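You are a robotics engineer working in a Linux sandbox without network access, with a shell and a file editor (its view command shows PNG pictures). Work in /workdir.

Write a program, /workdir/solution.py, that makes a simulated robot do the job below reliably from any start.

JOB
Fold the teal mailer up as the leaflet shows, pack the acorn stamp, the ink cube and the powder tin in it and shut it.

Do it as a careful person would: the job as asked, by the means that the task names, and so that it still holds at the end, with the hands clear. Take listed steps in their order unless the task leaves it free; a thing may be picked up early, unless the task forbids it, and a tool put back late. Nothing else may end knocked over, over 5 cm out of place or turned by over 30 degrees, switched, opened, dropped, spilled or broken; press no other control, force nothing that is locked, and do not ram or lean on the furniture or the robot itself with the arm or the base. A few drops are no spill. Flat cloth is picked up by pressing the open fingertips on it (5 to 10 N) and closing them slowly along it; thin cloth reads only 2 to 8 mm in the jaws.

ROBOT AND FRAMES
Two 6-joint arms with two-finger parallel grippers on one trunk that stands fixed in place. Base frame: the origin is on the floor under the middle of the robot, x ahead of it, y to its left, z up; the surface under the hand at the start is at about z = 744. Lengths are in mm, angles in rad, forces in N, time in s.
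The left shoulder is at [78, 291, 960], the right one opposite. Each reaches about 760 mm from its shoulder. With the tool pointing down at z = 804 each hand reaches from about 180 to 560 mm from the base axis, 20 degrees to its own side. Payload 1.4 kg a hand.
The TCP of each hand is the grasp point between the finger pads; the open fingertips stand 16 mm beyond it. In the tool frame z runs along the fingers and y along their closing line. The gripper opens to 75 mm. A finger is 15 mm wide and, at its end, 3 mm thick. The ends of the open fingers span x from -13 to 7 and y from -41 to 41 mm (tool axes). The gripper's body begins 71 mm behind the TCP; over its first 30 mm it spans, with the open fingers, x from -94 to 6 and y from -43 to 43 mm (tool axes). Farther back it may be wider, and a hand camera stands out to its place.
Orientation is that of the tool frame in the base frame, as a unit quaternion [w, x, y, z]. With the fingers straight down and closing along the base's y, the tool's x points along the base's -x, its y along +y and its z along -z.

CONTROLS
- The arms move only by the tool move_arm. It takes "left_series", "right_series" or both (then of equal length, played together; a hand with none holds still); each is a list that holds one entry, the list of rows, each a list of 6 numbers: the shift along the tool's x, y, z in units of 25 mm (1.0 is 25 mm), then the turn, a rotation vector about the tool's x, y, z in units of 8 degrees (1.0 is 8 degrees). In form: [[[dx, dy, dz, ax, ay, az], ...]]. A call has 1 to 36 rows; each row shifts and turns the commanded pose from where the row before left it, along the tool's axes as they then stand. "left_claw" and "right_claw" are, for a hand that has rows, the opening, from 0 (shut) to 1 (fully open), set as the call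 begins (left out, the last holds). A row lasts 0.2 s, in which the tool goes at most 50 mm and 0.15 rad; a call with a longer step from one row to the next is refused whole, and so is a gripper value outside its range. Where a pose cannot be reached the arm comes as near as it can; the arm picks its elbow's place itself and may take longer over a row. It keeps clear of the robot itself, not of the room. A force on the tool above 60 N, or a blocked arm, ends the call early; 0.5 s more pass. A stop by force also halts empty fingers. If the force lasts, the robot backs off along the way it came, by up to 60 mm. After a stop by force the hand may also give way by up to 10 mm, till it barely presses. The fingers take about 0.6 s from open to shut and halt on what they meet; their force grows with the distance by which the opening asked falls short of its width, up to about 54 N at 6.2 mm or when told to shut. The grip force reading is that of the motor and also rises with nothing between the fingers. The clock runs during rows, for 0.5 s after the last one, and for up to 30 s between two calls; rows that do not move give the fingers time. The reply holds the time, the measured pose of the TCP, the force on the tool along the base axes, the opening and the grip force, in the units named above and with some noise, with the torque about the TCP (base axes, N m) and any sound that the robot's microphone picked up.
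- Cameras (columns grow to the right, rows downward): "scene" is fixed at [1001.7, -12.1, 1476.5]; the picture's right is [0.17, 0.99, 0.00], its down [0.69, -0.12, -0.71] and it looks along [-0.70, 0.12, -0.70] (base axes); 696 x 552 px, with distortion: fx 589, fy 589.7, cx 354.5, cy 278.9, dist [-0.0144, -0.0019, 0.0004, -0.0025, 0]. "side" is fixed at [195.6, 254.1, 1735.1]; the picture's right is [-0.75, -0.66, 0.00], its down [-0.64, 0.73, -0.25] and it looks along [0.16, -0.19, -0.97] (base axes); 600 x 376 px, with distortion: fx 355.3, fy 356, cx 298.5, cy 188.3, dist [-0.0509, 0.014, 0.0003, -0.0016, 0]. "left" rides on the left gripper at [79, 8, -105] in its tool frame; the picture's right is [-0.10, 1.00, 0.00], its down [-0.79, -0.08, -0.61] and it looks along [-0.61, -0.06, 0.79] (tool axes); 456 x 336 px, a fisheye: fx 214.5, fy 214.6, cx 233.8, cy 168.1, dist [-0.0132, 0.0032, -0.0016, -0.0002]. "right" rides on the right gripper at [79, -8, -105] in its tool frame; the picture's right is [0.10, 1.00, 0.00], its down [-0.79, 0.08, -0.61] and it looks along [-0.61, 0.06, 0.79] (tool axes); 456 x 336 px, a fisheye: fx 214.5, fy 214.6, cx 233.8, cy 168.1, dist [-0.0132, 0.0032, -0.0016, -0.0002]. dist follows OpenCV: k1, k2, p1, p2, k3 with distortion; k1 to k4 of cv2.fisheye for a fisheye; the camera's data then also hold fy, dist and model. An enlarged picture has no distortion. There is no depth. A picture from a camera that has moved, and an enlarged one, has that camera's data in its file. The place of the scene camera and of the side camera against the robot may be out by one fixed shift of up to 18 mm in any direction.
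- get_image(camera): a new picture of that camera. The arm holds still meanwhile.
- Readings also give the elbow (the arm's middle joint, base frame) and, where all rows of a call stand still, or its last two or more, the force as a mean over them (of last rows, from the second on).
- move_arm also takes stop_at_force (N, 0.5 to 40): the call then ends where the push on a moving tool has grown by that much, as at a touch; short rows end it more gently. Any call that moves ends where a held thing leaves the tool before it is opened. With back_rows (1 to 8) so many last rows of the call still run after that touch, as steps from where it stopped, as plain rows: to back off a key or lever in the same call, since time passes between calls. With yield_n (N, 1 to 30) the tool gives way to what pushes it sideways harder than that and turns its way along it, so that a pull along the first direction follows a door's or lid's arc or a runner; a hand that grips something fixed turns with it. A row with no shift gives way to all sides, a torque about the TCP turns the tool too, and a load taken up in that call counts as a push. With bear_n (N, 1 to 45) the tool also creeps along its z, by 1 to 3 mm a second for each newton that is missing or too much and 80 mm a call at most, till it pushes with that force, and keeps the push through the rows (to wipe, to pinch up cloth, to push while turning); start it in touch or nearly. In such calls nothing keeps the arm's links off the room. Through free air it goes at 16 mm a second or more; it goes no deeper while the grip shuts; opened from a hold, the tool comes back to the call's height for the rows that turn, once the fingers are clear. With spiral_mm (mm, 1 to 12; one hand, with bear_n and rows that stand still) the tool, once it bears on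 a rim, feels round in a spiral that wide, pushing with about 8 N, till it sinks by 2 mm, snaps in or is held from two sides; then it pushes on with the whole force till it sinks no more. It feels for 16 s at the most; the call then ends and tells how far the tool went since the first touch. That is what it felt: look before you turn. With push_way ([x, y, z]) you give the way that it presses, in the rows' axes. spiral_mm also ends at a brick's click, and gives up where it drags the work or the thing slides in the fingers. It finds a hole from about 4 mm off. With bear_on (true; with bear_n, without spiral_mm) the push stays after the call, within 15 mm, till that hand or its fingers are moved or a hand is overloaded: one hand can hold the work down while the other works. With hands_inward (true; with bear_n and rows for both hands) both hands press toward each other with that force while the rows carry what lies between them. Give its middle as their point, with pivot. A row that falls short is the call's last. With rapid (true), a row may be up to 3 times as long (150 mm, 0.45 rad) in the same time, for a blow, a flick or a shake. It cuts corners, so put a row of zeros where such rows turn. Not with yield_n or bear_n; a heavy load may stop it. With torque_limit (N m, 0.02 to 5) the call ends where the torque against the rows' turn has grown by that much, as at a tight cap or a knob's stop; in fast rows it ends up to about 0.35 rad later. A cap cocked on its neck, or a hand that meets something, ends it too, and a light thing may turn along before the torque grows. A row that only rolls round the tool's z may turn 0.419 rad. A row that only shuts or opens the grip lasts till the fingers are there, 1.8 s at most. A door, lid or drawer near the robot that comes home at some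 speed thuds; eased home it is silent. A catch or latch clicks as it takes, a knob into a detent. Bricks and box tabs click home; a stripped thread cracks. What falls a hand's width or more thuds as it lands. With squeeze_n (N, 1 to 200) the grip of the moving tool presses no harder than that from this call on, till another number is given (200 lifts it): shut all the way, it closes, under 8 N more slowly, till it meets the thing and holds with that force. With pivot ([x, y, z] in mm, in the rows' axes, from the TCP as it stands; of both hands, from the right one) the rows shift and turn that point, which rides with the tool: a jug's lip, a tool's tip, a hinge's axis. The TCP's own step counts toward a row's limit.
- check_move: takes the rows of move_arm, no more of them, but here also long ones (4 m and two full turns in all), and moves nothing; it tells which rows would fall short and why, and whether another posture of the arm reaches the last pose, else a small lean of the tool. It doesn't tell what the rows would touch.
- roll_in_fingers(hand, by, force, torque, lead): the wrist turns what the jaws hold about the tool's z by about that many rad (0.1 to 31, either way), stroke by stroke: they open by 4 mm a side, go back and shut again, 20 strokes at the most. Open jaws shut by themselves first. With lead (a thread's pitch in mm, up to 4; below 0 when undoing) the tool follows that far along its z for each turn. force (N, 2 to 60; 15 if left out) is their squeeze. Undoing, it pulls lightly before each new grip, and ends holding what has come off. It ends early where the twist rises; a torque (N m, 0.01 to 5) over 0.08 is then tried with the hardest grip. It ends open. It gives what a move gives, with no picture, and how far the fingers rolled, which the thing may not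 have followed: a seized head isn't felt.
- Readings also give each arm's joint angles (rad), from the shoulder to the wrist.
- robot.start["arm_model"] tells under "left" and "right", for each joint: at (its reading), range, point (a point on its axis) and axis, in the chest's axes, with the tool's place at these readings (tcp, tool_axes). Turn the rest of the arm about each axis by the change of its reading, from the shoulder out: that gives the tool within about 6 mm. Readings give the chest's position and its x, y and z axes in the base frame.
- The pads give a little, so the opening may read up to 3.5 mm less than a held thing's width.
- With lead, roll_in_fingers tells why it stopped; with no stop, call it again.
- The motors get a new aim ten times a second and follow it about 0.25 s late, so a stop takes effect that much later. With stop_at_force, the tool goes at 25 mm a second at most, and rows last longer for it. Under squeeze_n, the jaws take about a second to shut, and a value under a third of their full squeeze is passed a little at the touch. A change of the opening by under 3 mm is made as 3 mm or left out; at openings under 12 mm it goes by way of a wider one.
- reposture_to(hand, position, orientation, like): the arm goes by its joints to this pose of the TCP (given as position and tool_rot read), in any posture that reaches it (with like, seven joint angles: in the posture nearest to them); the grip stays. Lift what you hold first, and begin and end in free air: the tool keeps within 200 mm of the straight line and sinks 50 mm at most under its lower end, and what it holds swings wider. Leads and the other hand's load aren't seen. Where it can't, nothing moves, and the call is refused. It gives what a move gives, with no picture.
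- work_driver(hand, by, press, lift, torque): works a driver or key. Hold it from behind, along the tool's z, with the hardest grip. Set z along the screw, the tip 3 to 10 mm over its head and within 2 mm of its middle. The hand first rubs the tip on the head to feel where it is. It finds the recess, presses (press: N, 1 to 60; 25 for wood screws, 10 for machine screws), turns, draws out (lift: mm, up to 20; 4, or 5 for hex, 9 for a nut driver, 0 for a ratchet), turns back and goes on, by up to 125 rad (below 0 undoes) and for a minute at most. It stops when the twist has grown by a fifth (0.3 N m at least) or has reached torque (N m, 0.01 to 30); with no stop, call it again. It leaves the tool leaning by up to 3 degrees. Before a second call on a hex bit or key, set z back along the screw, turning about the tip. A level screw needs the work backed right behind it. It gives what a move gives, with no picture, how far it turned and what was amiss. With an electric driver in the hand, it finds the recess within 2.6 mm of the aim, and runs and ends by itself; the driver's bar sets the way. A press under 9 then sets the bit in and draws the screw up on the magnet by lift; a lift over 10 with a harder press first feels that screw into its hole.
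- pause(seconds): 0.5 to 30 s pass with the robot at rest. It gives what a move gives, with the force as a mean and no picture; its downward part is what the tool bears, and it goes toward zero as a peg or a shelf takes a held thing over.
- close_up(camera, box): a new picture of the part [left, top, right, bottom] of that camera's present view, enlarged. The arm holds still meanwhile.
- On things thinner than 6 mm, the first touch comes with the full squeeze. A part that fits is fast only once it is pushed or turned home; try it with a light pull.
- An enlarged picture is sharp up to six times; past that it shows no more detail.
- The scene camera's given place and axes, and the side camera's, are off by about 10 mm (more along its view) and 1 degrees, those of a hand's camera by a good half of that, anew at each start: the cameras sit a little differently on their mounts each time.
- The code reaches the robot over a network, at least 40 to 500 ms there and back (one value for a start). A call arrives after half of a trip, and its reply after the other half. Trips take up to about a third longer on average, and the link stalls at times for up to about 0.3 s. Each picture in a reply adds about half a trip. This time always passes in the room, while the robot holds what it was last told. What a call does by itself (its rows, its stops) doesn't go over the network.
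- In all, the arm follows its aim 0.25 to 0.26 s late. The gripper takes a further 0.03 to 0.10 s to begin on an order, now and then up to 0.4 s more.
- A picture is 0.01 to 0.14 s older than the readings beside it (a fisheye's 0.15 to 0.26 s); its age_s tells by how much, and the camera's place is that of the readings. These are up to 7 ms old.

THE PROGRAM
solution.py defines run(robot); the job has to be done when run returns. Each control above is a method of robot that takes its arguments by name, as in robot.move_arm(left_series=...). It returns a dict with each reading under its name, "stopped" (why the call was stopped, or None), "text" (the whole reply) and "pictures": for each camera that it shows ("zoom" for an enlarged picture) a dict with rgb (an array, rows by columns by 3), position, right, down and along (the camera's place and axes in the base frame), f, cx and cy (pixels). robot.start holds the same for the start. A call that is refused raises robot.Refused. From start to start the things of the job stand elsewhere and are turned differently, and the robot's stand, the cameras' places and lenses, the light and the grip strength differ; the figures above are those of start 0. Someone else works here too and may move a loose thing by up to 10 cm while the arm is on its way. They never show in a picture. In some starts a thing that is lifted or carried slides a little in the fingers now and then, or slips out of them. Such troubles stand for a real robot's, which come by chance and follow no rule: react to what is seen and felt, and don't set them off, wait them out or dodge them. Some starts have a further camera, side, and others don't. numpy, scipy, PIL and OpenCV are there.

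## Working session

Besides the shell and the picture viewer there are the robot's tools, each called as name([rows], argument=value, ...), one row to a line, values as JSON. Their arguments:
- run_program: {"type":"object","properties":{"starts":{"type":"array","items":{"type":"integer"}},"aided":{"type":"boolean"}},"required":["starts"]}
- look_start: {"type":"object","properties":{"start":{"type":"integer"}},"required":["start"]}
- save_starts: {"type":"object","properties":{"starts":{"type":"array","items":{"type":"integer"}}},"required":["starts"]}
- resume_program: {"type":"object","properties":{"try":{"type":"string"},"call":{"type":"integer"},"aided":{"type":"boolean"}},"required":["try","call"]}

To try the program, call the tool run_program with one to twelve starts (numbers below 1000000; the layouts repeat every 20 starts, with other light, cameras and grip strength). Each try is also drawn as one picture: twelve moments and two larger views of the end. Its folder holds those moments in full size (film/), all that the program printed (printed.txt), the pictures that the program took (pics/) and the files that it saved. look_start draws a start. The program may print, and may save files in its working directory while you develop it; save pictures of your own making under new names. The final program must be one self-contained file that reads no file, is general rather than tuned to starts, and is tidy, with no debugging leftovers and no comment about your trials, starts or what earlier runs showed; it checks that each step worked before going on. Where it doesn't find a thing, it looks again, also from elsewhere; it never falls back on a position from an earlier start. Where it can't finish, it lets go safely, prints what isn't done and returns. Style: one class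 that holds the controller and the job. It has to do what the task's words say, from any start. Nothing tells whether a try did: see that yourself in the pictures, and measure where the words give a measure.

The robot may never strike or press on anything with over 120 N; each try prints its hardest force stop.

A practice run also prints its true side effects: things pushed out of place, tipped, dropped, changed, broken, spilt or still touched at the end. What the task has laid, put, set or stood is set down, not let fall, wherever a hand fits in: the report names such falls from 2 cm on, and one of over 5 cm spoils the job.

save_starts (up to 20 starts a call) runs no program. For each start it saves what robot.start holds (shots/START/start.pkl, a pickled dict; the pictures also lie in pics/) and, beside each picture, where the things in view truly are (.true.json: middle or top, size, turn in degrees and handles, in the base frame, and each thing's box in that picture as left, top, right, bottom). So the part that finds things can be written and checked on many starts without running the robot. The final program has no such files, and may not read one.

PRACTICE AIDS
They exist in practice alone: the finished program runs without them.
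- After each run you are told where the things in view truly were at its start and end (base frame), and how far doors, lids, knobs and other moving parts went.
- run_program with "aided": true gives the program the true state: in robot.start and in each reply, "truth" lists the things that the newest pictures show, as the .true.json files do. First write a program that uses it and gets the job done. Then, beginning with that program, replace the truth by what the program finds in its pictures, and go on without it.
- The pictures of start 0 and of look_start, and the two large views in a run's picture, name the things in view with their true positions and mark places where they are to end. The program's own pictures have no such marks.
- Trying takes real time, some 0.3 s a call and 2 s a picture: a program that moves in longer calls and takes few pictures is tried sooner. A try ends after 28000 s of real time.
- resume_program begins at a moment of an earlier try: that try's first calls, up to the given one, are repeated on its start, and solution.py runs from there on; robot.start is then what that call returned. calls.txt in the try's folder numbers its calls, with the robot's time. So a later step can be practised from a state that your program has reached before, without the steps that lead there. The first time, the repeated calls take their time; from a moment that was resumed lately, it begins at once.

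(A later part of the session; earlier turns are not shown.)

```bash
cd /workdir && wc -l dev/sol.py && sed -n 1,420p dev/sol.py
```

```text
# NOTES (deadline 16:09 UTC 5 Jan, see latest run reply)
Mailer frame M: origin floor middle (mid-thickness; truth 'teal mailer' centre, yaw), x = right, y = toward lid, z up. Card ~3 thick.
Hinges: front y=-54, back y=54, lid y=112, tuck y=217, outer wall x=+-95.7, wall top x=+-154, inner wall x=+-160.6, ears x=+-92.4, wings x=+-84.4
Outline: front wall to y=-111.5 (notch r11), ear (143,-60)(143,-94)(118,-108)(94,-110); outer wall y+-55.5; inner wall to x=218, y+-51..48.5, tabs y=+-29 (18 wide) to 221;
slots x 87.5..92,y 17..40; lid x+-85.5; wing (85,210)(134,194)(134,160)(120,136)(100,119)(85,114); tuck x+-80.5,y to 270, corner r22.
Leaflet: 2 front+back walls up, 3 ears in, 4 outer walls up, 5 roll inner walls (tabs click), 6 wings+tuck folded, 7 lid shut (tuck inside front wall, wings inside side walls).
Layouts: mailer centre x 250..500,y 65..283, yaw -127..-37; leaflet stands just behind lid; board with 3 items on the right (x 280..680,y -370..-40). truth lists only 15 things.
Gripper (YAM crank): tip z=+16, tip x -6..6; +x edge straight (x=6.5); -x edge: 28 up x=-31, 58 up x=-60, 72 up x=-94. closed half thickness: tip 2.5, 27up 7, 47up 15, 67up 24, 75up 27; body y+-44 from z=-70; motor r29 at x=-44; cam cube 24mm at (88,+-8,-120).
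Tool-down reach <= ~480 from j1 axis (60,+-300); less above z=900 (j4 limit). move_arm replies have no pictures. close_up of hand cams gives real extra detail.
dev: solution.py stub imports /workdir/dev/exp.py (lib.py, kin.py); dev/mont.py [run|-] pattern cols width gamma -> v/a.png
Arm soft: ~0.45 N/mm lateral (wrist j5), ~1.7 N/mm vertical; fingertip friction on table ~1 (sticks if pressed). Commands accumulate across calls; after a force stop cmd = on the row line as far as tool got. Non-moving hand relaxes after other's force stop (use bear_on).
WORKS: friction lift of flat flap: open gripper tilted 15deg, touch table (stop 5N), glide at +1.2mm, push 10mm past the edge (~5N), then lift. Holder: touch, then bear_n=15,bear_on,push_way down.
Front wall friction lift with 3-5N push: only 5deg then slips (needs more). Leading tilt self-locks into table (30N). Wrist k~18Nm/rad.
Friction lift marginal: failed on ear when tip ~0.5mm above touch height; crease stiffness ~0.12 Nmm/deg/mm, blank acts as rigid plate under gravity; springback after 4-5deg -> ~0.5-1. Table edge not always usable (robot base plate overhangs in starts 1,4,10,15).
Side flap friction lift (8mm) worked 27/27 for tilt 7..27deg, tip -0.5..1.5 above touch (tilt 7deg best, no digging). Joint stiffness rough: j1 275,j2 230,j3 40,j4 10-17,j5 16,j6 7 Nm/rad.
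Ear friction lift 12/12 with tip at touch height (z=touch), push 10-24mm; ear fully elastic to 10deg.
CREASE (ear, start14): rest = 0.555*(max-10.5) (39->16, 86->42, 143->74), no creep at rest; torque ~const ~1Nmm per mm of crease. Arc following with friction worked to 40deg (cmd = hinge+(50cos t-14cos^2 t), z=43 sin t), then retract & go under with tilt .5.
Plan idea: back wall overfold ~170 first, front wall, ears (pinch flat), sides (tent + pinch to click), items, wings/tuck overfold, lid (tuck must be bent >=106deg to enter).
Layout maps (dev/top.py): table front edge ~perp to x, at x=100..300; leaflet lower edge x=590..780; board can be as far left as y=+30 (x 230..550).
Front wall friction lift WORKS with 11-15N push in line with holder (40N), using compliance feed-forward c.loaded(); 7N fails. Self-collision check acts on COMMANDED pose (~10-15mm margin), reported only in text ("out of reach ... would meet the other arm"), 'stopped' stays None.
1469 dev/sol.py
"""Folds the teal mailer, packs the three things in it and shuts it.

Places on the mailer are given in its own frame: origin in the middle of the floor, x to the right,
y toward the lid, z up. Lengths are in mm, forces in N and fold angles in degrees.
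< truncated lines 88-209 >
...'front ear', 'front', [(x, -y) for x, y in ear[::-1]]),
                ('back ear', 'back', ear),
                ('outer', 'floor', [(95.7, -55.5), (154, -55.5), (154, 55.5), (95.7, 55.5)]),
                ('top', hand + ' outer', [(154, -51), (160.6, -51), (160.6, 51), (154, 51)]),
                ('inner', hand + ' top', [(160.6, -51), (218, -48.5), (218, 48.5), (160.6, 51)])):
            panels[f'{hand} {name}'] = Panel(parent, k * outline[0][0] * X, -k * Y,
                                             [(k * x, y) for x, y in outline][::k])
    return panels


def rims():
    """Points along all panel edges: their panel's number, their place and the way out."""
    rows = []
    for number, panel in enumerate(PANELS.values()):
        corners = np.array(panel.outline, float)
        for start, edge in zip(corners, np.roll(corners, -1, 0) - corners):
            count, along = max(1, round(np.linalg.norm(edge) / 5)), unit(edge)
            rows += [(number, *(start + edge * (i + .5) / count), 0, along[1], -along[0], 0) for i in range(count)]
    rows = np.array(rows)
    return rows[:, 0].astype(int), rows[:, 1:4], rows[:, 4:]


PANELS = blank()
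NUMBER = {name: i for i, name in enumerate(PANELS)}
RIM_PANEL, RIM, RIM_OUT = rims()


def project(camera, points):
    """Pixels at which a camera sees points of the base frame."""
    points = points - camera['position']
    x, y, z = (points @ camera[axis] for axis in ('right', 'down', 'along'))
    d = camera.get('dist', np.zeros(5))
    if camera.get('model') == 'fisheye':
        r = np.hypot(x, y) + 1e-9
        t = np.minimum(np.arctan2(r, z), 1.7)
        scale = t * np.polyval([d[3], d[2], d[1], d[0], 1], t * t) / r
    else:
        z = np.maximum(z, 1)
        scale = np.polyval([d[1], d[0], 1], np.minimum((x * x + y * y) / (z * z), 1.5)) / z
    return np.stack([camera['f'] * x * scale + camera['cx'],
                     camera.get('fy', camera['f']) * y * scale + camera['cy']], -1)


def shifted(camera, motion):
    """The camera after a shift and a turn about its own place."""
    turn = rot(motion[3:6])
    return dict(camera, position=camera['position'] + motion[:3],
                **{axis: turn @ camera[axis] for axis in ('right', 'down', 'along')})


def sample(image, pixels):
    """Values of an image at a table of pixels; NaN outside it."""
    return cv2.remap(image, pixels.astype('f4'), None, cv2.INTER_LINEAR, borderValue=(np.nan,) * 3)


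def distance(mask):
    """How many pixels each pixel lies from the mask."""
    return cv2.distanceTransform((~mask).astype('u1'), cv2.DIST_L2, 5).clip(0, 1e4)


def grid(xs, ys, z):
    return np.stack(np.broadcast_arrays(xs[:, None], ys[None], float(z)), -1)


class Trouble(Exception):
    """A step didn't work."""


class Job:
    def __init__(self, robot):
        self.robot = robot
        self.readings = robot.start
        self.arms = {}
        for hand in HANDS:
            model, chest = robot.start['arm_model'][hand], robot.start['chest position']
            arm = {key: np.array(model[key], float)[JOINTS] for key in ('at', 'range', 'point', 'axis')}
            arm.update(point=arm['point'] + chest, axis=unit(arm['axis']), tcp=np.add(model['tcp'], chest),
                       axes=rot(rotvec(np.transpose(model['tool_axes']))))
            arm['range'] += [.03, -.03]
            arm['range'][2, 0] = .6
            self.arms[hand] = arm
        self.estimate = np.r_[np.zeros(36), 380, 170, 742, -np.pi / 2]
        spread = np.r_[np.radians([1, 1, 2, 3, 3, 3]), [3] * 3, [.015] * 3, [6] * 3, [.015] * 3]
        self.doubt = np.diag(np.r_[spread, spread, 30, 30, 12, .1] ** 2)
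        self.folds, self.play = np.zeros(len(PANELS)), np.zeros(len(PANELS))
        self.mount = {hand: np.zeros(6) for hand in HANDS}
        self.table_hue = {}
        self.labels = np.full((1200, 1200), 255, 'u1')
        for number, panel in enumerate(PANELS.values()):
            cv2.fillPoly(self.labels, [np.round(np.array(panel.outline) * 2 + 600).astype('i4')], number)
        self.command = {hand: self.read_pose(hand) for hand in HANDS}
        self.posture = {hand: self.joints(hand) for hand in HANDS}
        self.wound = dict(self.posture)
        self.aims = {hand: Aim(*self.read_pose(hand), ZERO, ZERO) for hand in HANDS}
        self.claw = {hand: 1. for hand in HANDS}
        self.adrift = set()
        self.clicks = 0
        self.room = None
        self.things, self.row, self.lengths = {}, list(THINGS), dict.fromkeys(THINGS, 46)

    # ---- Where the arms are

    def joints(self, hand):
        return np.array(self.readings[hand + '_joint angles'])[JOINTS]

    def gap(self, hand):
        return self.readings[hand + '_finger_gap']

    def load(self, hand):
        return np.linalg.norm(self.readings[hand + '_force'])

    def read_pose(self, hand):
        return (np.array(self.readings[hand + '_position'], float),
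                Rotation.from_quat(np.roll(self.readings[hand + '_tool_rot'], -1)).as_matrix())

    def links(self, hand, q):
        """A point on each joint's axis, these axes, the TCP and the tool's axes, as the motors would read them."""
        arm = self.arms[hand]
        turn, shift, points, axes = np.eye(3), ZERO, [], []
        for point, axis, angle in zip(arm['point'], arm['axis'], q - arm['at']):
            points.append(turn @ point + shift)
            axes.append(turn @ axis)
            turn = turn @ rot(axis * angle)
            shift = points[-1] - turn @ point
        return np.array(points), np.array(axes), turn @ arm['tcp'] + shift, turn @ arm['axes']

    def chain(self, hand, q):
        """TCP, tool axes and Jacobian at these joint angles."""
        points, axes, tcp, tool = self.links(hand, q)
        return tcp, tool, np.hstack([np.cross(axes, tcp - points), axes]).T

    def balls(self, hand, q):
        """The middles of an arm's balls, and how each joint moves them."""
        points, axes, tcp, tool = self.links(hand, q)
        frames = {count: (points[count - 1], np.column_stack([x, axes[1], cross(x) @ axes[1]]))
                  for count, x in ((3, unit(points[3] - points[2])), (4, axes[4]))}
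        frames[6] = tcp, tool
        middles = np.vstack([origin + BULK[BULK[:, 0] == count, 1:4] @ turn.T for count, (origin, turn) in frames.items()])
        return middles, np.cross(axes, middles[:, None] - points) * (np.arange(6) < BULK[:, :1])[..., None]

    def error_basis(self, hand, tcp, axes, jacobian):
        """How each of an arm's errors shifts and turns its tool."""
        return np.hstack([jacobian, np.kron(np.eye(2), axes), carry(tcp - self.arms[hand]['point'][0])])

    def corrected(self, hand, tcp, axes, jacobian):
        error = self.error_basis(hand, tcp, axes, jacobian) @ self.estimate[ERRORS[hand]]
        return tcp + error[:3], rot(error[3:]) @ axes

    def pose(self, hand):
        """Where the tool truly is."""
        return self.corrected(hand, *self.read_pose(hand), self.chain(hand, self.joints(hand))[2])

    def frame(self):
        place = self.estimate[PLACE]
        return place[:3].copy(), rot(place[3] * Z)

    def tip(self, hand):
        """Where the point of the tool that was last aimed has got to, in the mailer's frame."""
        (tcp, axes), (origin, turn) = self.pose(hand), self.frame()
        return (tcp + axes @ self.aims[hand].tip - origin) @ turn

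    def lag(self, hand, aim):
        """What is missing from there to an aim, in the base frame."""
        origin, turn = self.frame()
        return aim.point - origin - turn @ self.tip(hand)

    # ---- Moving

    def aim(self, point, axes, force=ZERO, tip=TIP):
        """An aim in the mailer's frame: the tool's point `tip` is at `point` and pushes with `force`."""
        origin, turn = self.frame()
        return Aim(origin + turn @ point, turn @ axes, tip, turn @ force)

    def solve(self, hand, aim, margin=0):
        """The pose to command for an aim, so that the soft joints give its force.

        The point is met; the tool's lean gives way to the joints' ends, the other arm, the base plate and the table.
        """
        q, (low, high) = self.posture[hand], self.arms[hand]['range'].T
        things = np.reshape([thing.foot for thing in self.things.values()], (-1, 3))
        others = np.vstack([self.balls(OTHER[hand], self.wound[OTHER[hand]])[0], self.arms[hand]['point'][1]])
        berths = np.r_[BULK[:, 4] + 24 + margin, 75 + margin, [42] * len(things), 35 + margin, 112]
        for _ in range(25):
            read = self.chain(hand, q)
            tcp, axes = self.corrected(hand, *read)
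            jacobian = carry(axes @ aim.tip) @ read[2]
            twist = aim.force @ jacobian[:3] / STIFFNESS
            wound = q + twist / max(1, abs(twist).max() / .31)
            over = wound - np.clip(wound, low + .02 + margin / 200, high - .02 - margin / 200)
            middles, levers = self.balls(hand, wound)
            off_plate = np.maximum(middles - (140, 0, 850), 1) * (1, 0, 1)
            unwound = (middles + (q - wound) @ levers)[:, None]
            away = np.hstack([middles[:, None] - others, unwound - things, off_plate[:, None],
                              (unwound - self.frame()[0] + 100) * Z])
            short = BULK[:, 4:] + berths - np.linalg.norm(away, axis=2)
            near = np.nonzero(short > 0)
            rows = [jacobian[:3], 20 * jacobian[3:], 300 * np.diag(over != 0), 3 * np.eye(6),
                    np.einsum('nk,njk->nj', unit(away[near]), levers[near[0]])]
            misses = [aim.point - tcp - axes @ aim.tip, 20 * rotvec(aim.axes @ axes.T), -300 * over, np.zeros(6),
                      short[near]]
            step = np.linalg.lstsq(np.vstack(rows), np.concatenate(misses), rcond=None)[0]
            q = q + step * min(1, .2 / (abs(step).max() + 1e-9))
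            if abs(step).max() < 1e-3:
                break
        self.posture[hand], self.wound[hand] = q, np.clip(wound, low, high)
        return self.links(hand, self.wound[hand])[2:]

    def route(self, hand, aims, step):
        """Aims in small steps on the way through these; the roll takes the way that the wrist allows."""
        def tilt_and_roll(aim):
            tilt = cross(-Z) @ aim.axes[:, 2]
            tilt = unit(tilt) * np.arctan2(np.linalg.norm(tilt), -aim.axes[2, 2])
            camera, home = rot(-tilt) @ aim.axes[:, 0], self.arms[hand]['point'][0] - aim.point
            easy = np.arctan2(-home[1], -home[0]) + np.pi
            return np.r_[tilt[:2], easy + (np.arctan2(camera[1], camera[0]) - easy + np.pi) % (2 * np.pi) - np.pi]

        steps = []
        for goal in aims:
            start = self.aims[hand]
            a, b = tilt_and_roll(start), tilt_and_roll(goal)
            length = np.linalg.norm(goal.point - start.point)
            count = 1 + int(max(length / step, np.linalg.norm(b - a) / .115))
            for t in np.arange(1, count + 1) / count:
                turn = a + (b - a) * t
                between = Aim(*(u + (v - u) * t for u, v in zip(start, goal)))
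                steps.append(between._replace(axes=rot([*turn[:2], 0]) @ rot(turn[2] * Z) @ np.diag([1., -1, -1])))
            self.aims[hand] = goal
        return steps

    def spread_out(self, goals, step):
        """Puts poses between these, so that no row is too long. Gives each with the number of the goal it leads to."""
        poses, last = [], self.command
        for number, goal in enumerate(goals):
            ways = {hand: (p - last[hand][0], rotvec(r @ last[hand][1].T)) for hand, (p, r) in goal.items()}
            count = 1 + int(max(max(np.linalg.norm(shift) / (1.4 * step), np.linalg.norm(turn) / .14)
                                for shift, turn in ways.values()))
            for t in np.arange(1, count + 1) / count:
                poses.append((number, {hand: (last[hand][0] + shift * t, rot(turn * t) @ last[hand][1])
                                       for hand, (shift, turn) in ways.items()}))
            last = goal
        return poses

    def send(self, poses, options):
        arguments = dict(options)
        for hand in poses[0]:
            rows = []
            for pose in poses:
                (p, r), (p1, r1) = self.command[hand], pose[hand]
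                rows.append(np.r_[(p1 - p) @ r / 25, np.degrees(rotvec(r.T @ r1)) / 8].tolist())
                self.command[hand] = pose[hand]
            arguments.update({hand + '_series': [rows], hand + '_claw': float(self.claw[hand])})
        try:
            self.readings = self.robot.move_arm(**arguments)
        except self.robot.Refused as refusal:
            return f'refused: {refusal}'
        self.clicks += ''.join(re.findall('heard:.*', self.readings['text'])).count('click')
        return self.readings['stopped'] or ''.join(re.findall(r'\w+ hand out of reach.*', self.readings['text']))

    def anchor(self, hand):
        """Commands a hand to where it is, since rows count from a command that a stop leaves unknown."""
        self.command[hand], self.posture[hand] = self.read_pose(hand), self.joints(hand)
        position, orientation, like = (list(self.readings[hand + key]) for key in ('_position', '_tool_rot', '_joint angles'))
        self.adrift.add(hand)
        with suppress(self.robot.Refused):
            self.readings = self.robot.reposture_to(hand=hand, position=position, orientation=orientation, like=like)
            self.adrift.remove(hand)

    def move(self, aims, step=30, claws=None, **options):
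        """Takes each hand of `aims` through its list, at about `step` mm a row.

        Where an arm falls short, it goes on with wider margins; where card leaves the fingers, it just goes on.
        """
        self.claw.update(claws or {})
        for hand in self.adrift & set(aims):
            if not self.aims[hand].force.any():
                self.anchor(hand)
        routes = {hand: self.route(hand, aims[hand], step) for hand in aims}
        rest, margin, kept = range(max(map(len, routes.values()))), 0, {}
        while rest:
            todo = self.spread_out([kept | {hand: self.solve(hand, route[min(i, len(route) - 1)], margin)
                                            for hand, route in routes.items()} for i in rest], step)
            while todo and not (stop := self.send([pose for _, pose in todo[:36]], options)):
                del todo[:36]
            if not todo:
                return
            rest = rest[todo[min(int(re.search(r'[1-9]\d*|$', stop).group() or 1), len(todo)) - 1][0]:]
            if self.readings['stopped']:
                kept, options = dict(self.command), {}
            for hand in HANDS if self.readings['stopped'] else aims:
                self.anchor(hand)
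            margin += 5 * ('out of reach' in stop)
            if margin > 20 or not re.search('held thing|out of reach', stop):
                raise Trouble(stop)

    def go(self, hand, *aims, step=30, claw=None, **options):
```

```bash
cd /workdir && sed -n 1,128p dev/sol.py
```

```text
"""Folds the teal mailer, packs the three things in it and shuts it.

Places on the mailer are given in its own frame: origin in the middle of the floor, x to the right,
y toward the lid, z up. Lengths are in mm, forces in N and fold angles in degrees.
"""
import re
from collections import namedtuple
from contextlib import suppress
from functools import partial

import cv2
import numpy as np
from scipy.optimize import least_squares
from scipy.spatial.transform import Rotation

LEFT, RIGHT = HANDS = ('left', 'right')
SIDE = {LEFT: -1, RIGHT: 1}
OTHER = {LEFT: RIGHT, RIGHT: LEFT}
X, Y, Z = np.eye(3)
ZERO = np.zeros(3)
JOINTS = [0, 1, 3, 4, 5, 6]
STIFFNESS = np.array([280, 280, 280, 14.5, 12, 8]) * 1e3    # of the joints, N mm per rad
TIP = 16 * Z
# Sections through a finger in the tool frame: z, least x, inner y, outer y.
FINGER = [(16, -7, 0, 2.5), (-11, -30, 0, 7), (-42, -60, 1, 20), (-70, -94, 1, 27)]
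ROUNDING = np.array([.6, -.4, 2.4])    # the rounded fingertips lie so much beyond where their outline puts them
# Balls that make up forearm, wrist and hand: how many joints move each, its middle in its link's frame, its radius.
BULK = np.array([(3, x, 0, 59 - .23 * x, 43) for x in (60, 110, 160, 210, 256)]
                + [(4, x, 0, -73, 33) for x in (0, 36, 72)]
                + [(6, -44, 0, z, 32) for z in (-95, -130, -165)] + [(6, 88, 0, -120, 18), (6, 45, 0, -122, 14)]
                + [(6, x, y, -72, 15) for x in (-8, -44, -80) for y in (-30, 30)])
# The estimate holds 18 errors for each arm (joints, tool, base), then the mailer's x, y, z and yaw.
ERRORS = {LEFT: slice(0, 18), RIGHT: slice(18, 36)}
PLACE = slice(36, 40)
CHART = np.arange(130, 860, 2.), np.arange(-300, 600, 2.)    # the x and y of the table that are mapped
# Where a fingertip can push the flat mailer: x, y, heading, how far off that it may go, and its run-up.
NOOKS = [(0, -106, 90, 55, 16)] + [(k * x, y, 90 + k * heading, *rest) for k in (-1, 1) for x, y, heading, *rest in (
    (70, -116, 0, 20, 10), (148, -61, 45, 65, 16), (148, 61, 135, 65, 16), (108, 118, 107, 75, 28))]

STAMP, CUBE, TIN = THINGS = 'acorn stamp', 'ink cube', 'powder tin'
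BLOCKS = {STAMP: ((50, 38, 20), 17), CUBE: ((36, 36, 18), 11)}    # size, and how far down it is warm in colour

Thing = namedtuple('Thing', 'match foot angle sides')
Panel = namedtuple('Panel', 'parent hinge axis outline')
Aim = namedtuple('Aim', 'point axes tip force')


def vec(*values):
    return np.array(values, float)


def unit(v):
    return v / (np.linalg.norm(v, axis=-1, keepdims=True) + 1e-12)


def sin(degrees):
    return np.sin(np.radians(degrees))


def cos(degrees):
    return np.cos(np.radians(degrees))


def compass(degrees):
    return vec(cos(degrees), sin(degrees), 0)


def rot(vector):
    return cv2.Rodrigues(np.asarray(vector, float))[0]


def rotvec(matrix):
    return Rotation.from_matrix(matrix).as_rotvec()


def cross(v):
    return np.array([[0, -v[2], v[1]], [v[2], 0, -v[0]], [-v[1], v[0], 0]])


def carry(offset):
    """Matrix that carries a small shift and turn over to a point at this offset."""
    matrix = np.eye(6)
    matrix[:3, 3:] = -cross(offset)
    return matrix


def facing(along, camera):
    """Tool axes with the fingers along one direction and the camera on the side of another."""
    z = unit(along)
    y = unit(cross(z) @ camera)
    return np.column_stack([cross(y) @ z, y, z])


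def leaning(to_x, to_y, camera):
    """Tool axes with the fingers pointing down and by so many degrees toward x and y."""
    return facing(vec(sin(to_x) / cos(to_x), sin(to_y) / cos(to_y), -1), camera)


def pad(axes, way, claw):
    """The end of the finger that comes last when the open gripper goes this way."""
    return TIP - 37.5 * claw * np.sign(axes[:, 1] @ way) * Y


def swung(way, angle):
    """For a panel whose hinge lies this way from its edge: the way to the hinge, and onward, at this angle."""
    return way * cos(angle) - Z * sin(angle), way * sin(angle) + Z * cos(angle)


def blank():
    """The mailer's panels as they lie flat, parents first, outlines anticlockwise."""
    def whole(half):
        return half + [(-x, y) for x, y in half[::-1]]

    panels = {
        'floor': Panel(None, 54 * Y, -X, whole([(95.7, -54), (95.7, 54)])),
        'front': Panel('floor', -54 * Y, -X,
                       whole([(4, -101), (9, -105), (11, -111.5), (92.4, -111.5), (92.4, -54)])),
        'back': Panel(None, 54 * Y, X, whole([(92.4, 54), (92.4, 112)])),
        'lid': Panel('back', 112 * Y, X, whole([(84.4, 112), (84.4, 217)])),
        'tuck': Panel('lid', 217 * Y, X, whole([(80.5, 217), (80.5, 248), (77.6, 259), (69.5, 267), (58.5, 270)])),
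    }
    ear = [(92.4, 57.7), (143, 60), (143, 94), (118, 108), (92.4, 110)]
    for hand, k in SIDE.items():
        for name, parent, outline in (
                ('wing', 'lid', [(84.4, 114), (100, 119), (120, 136), (134, 160), (134, 194), (84.4, 210)]),
                ('front ear', 'front', [(x, -y) for x, y in ear[::-1]]),
                ('back ear', 'back', ear),
                ('outer', 'floor', [(95.7, -55.5), (154, -55.5), (154, 55.5), (95.7, 55.5)]),
```

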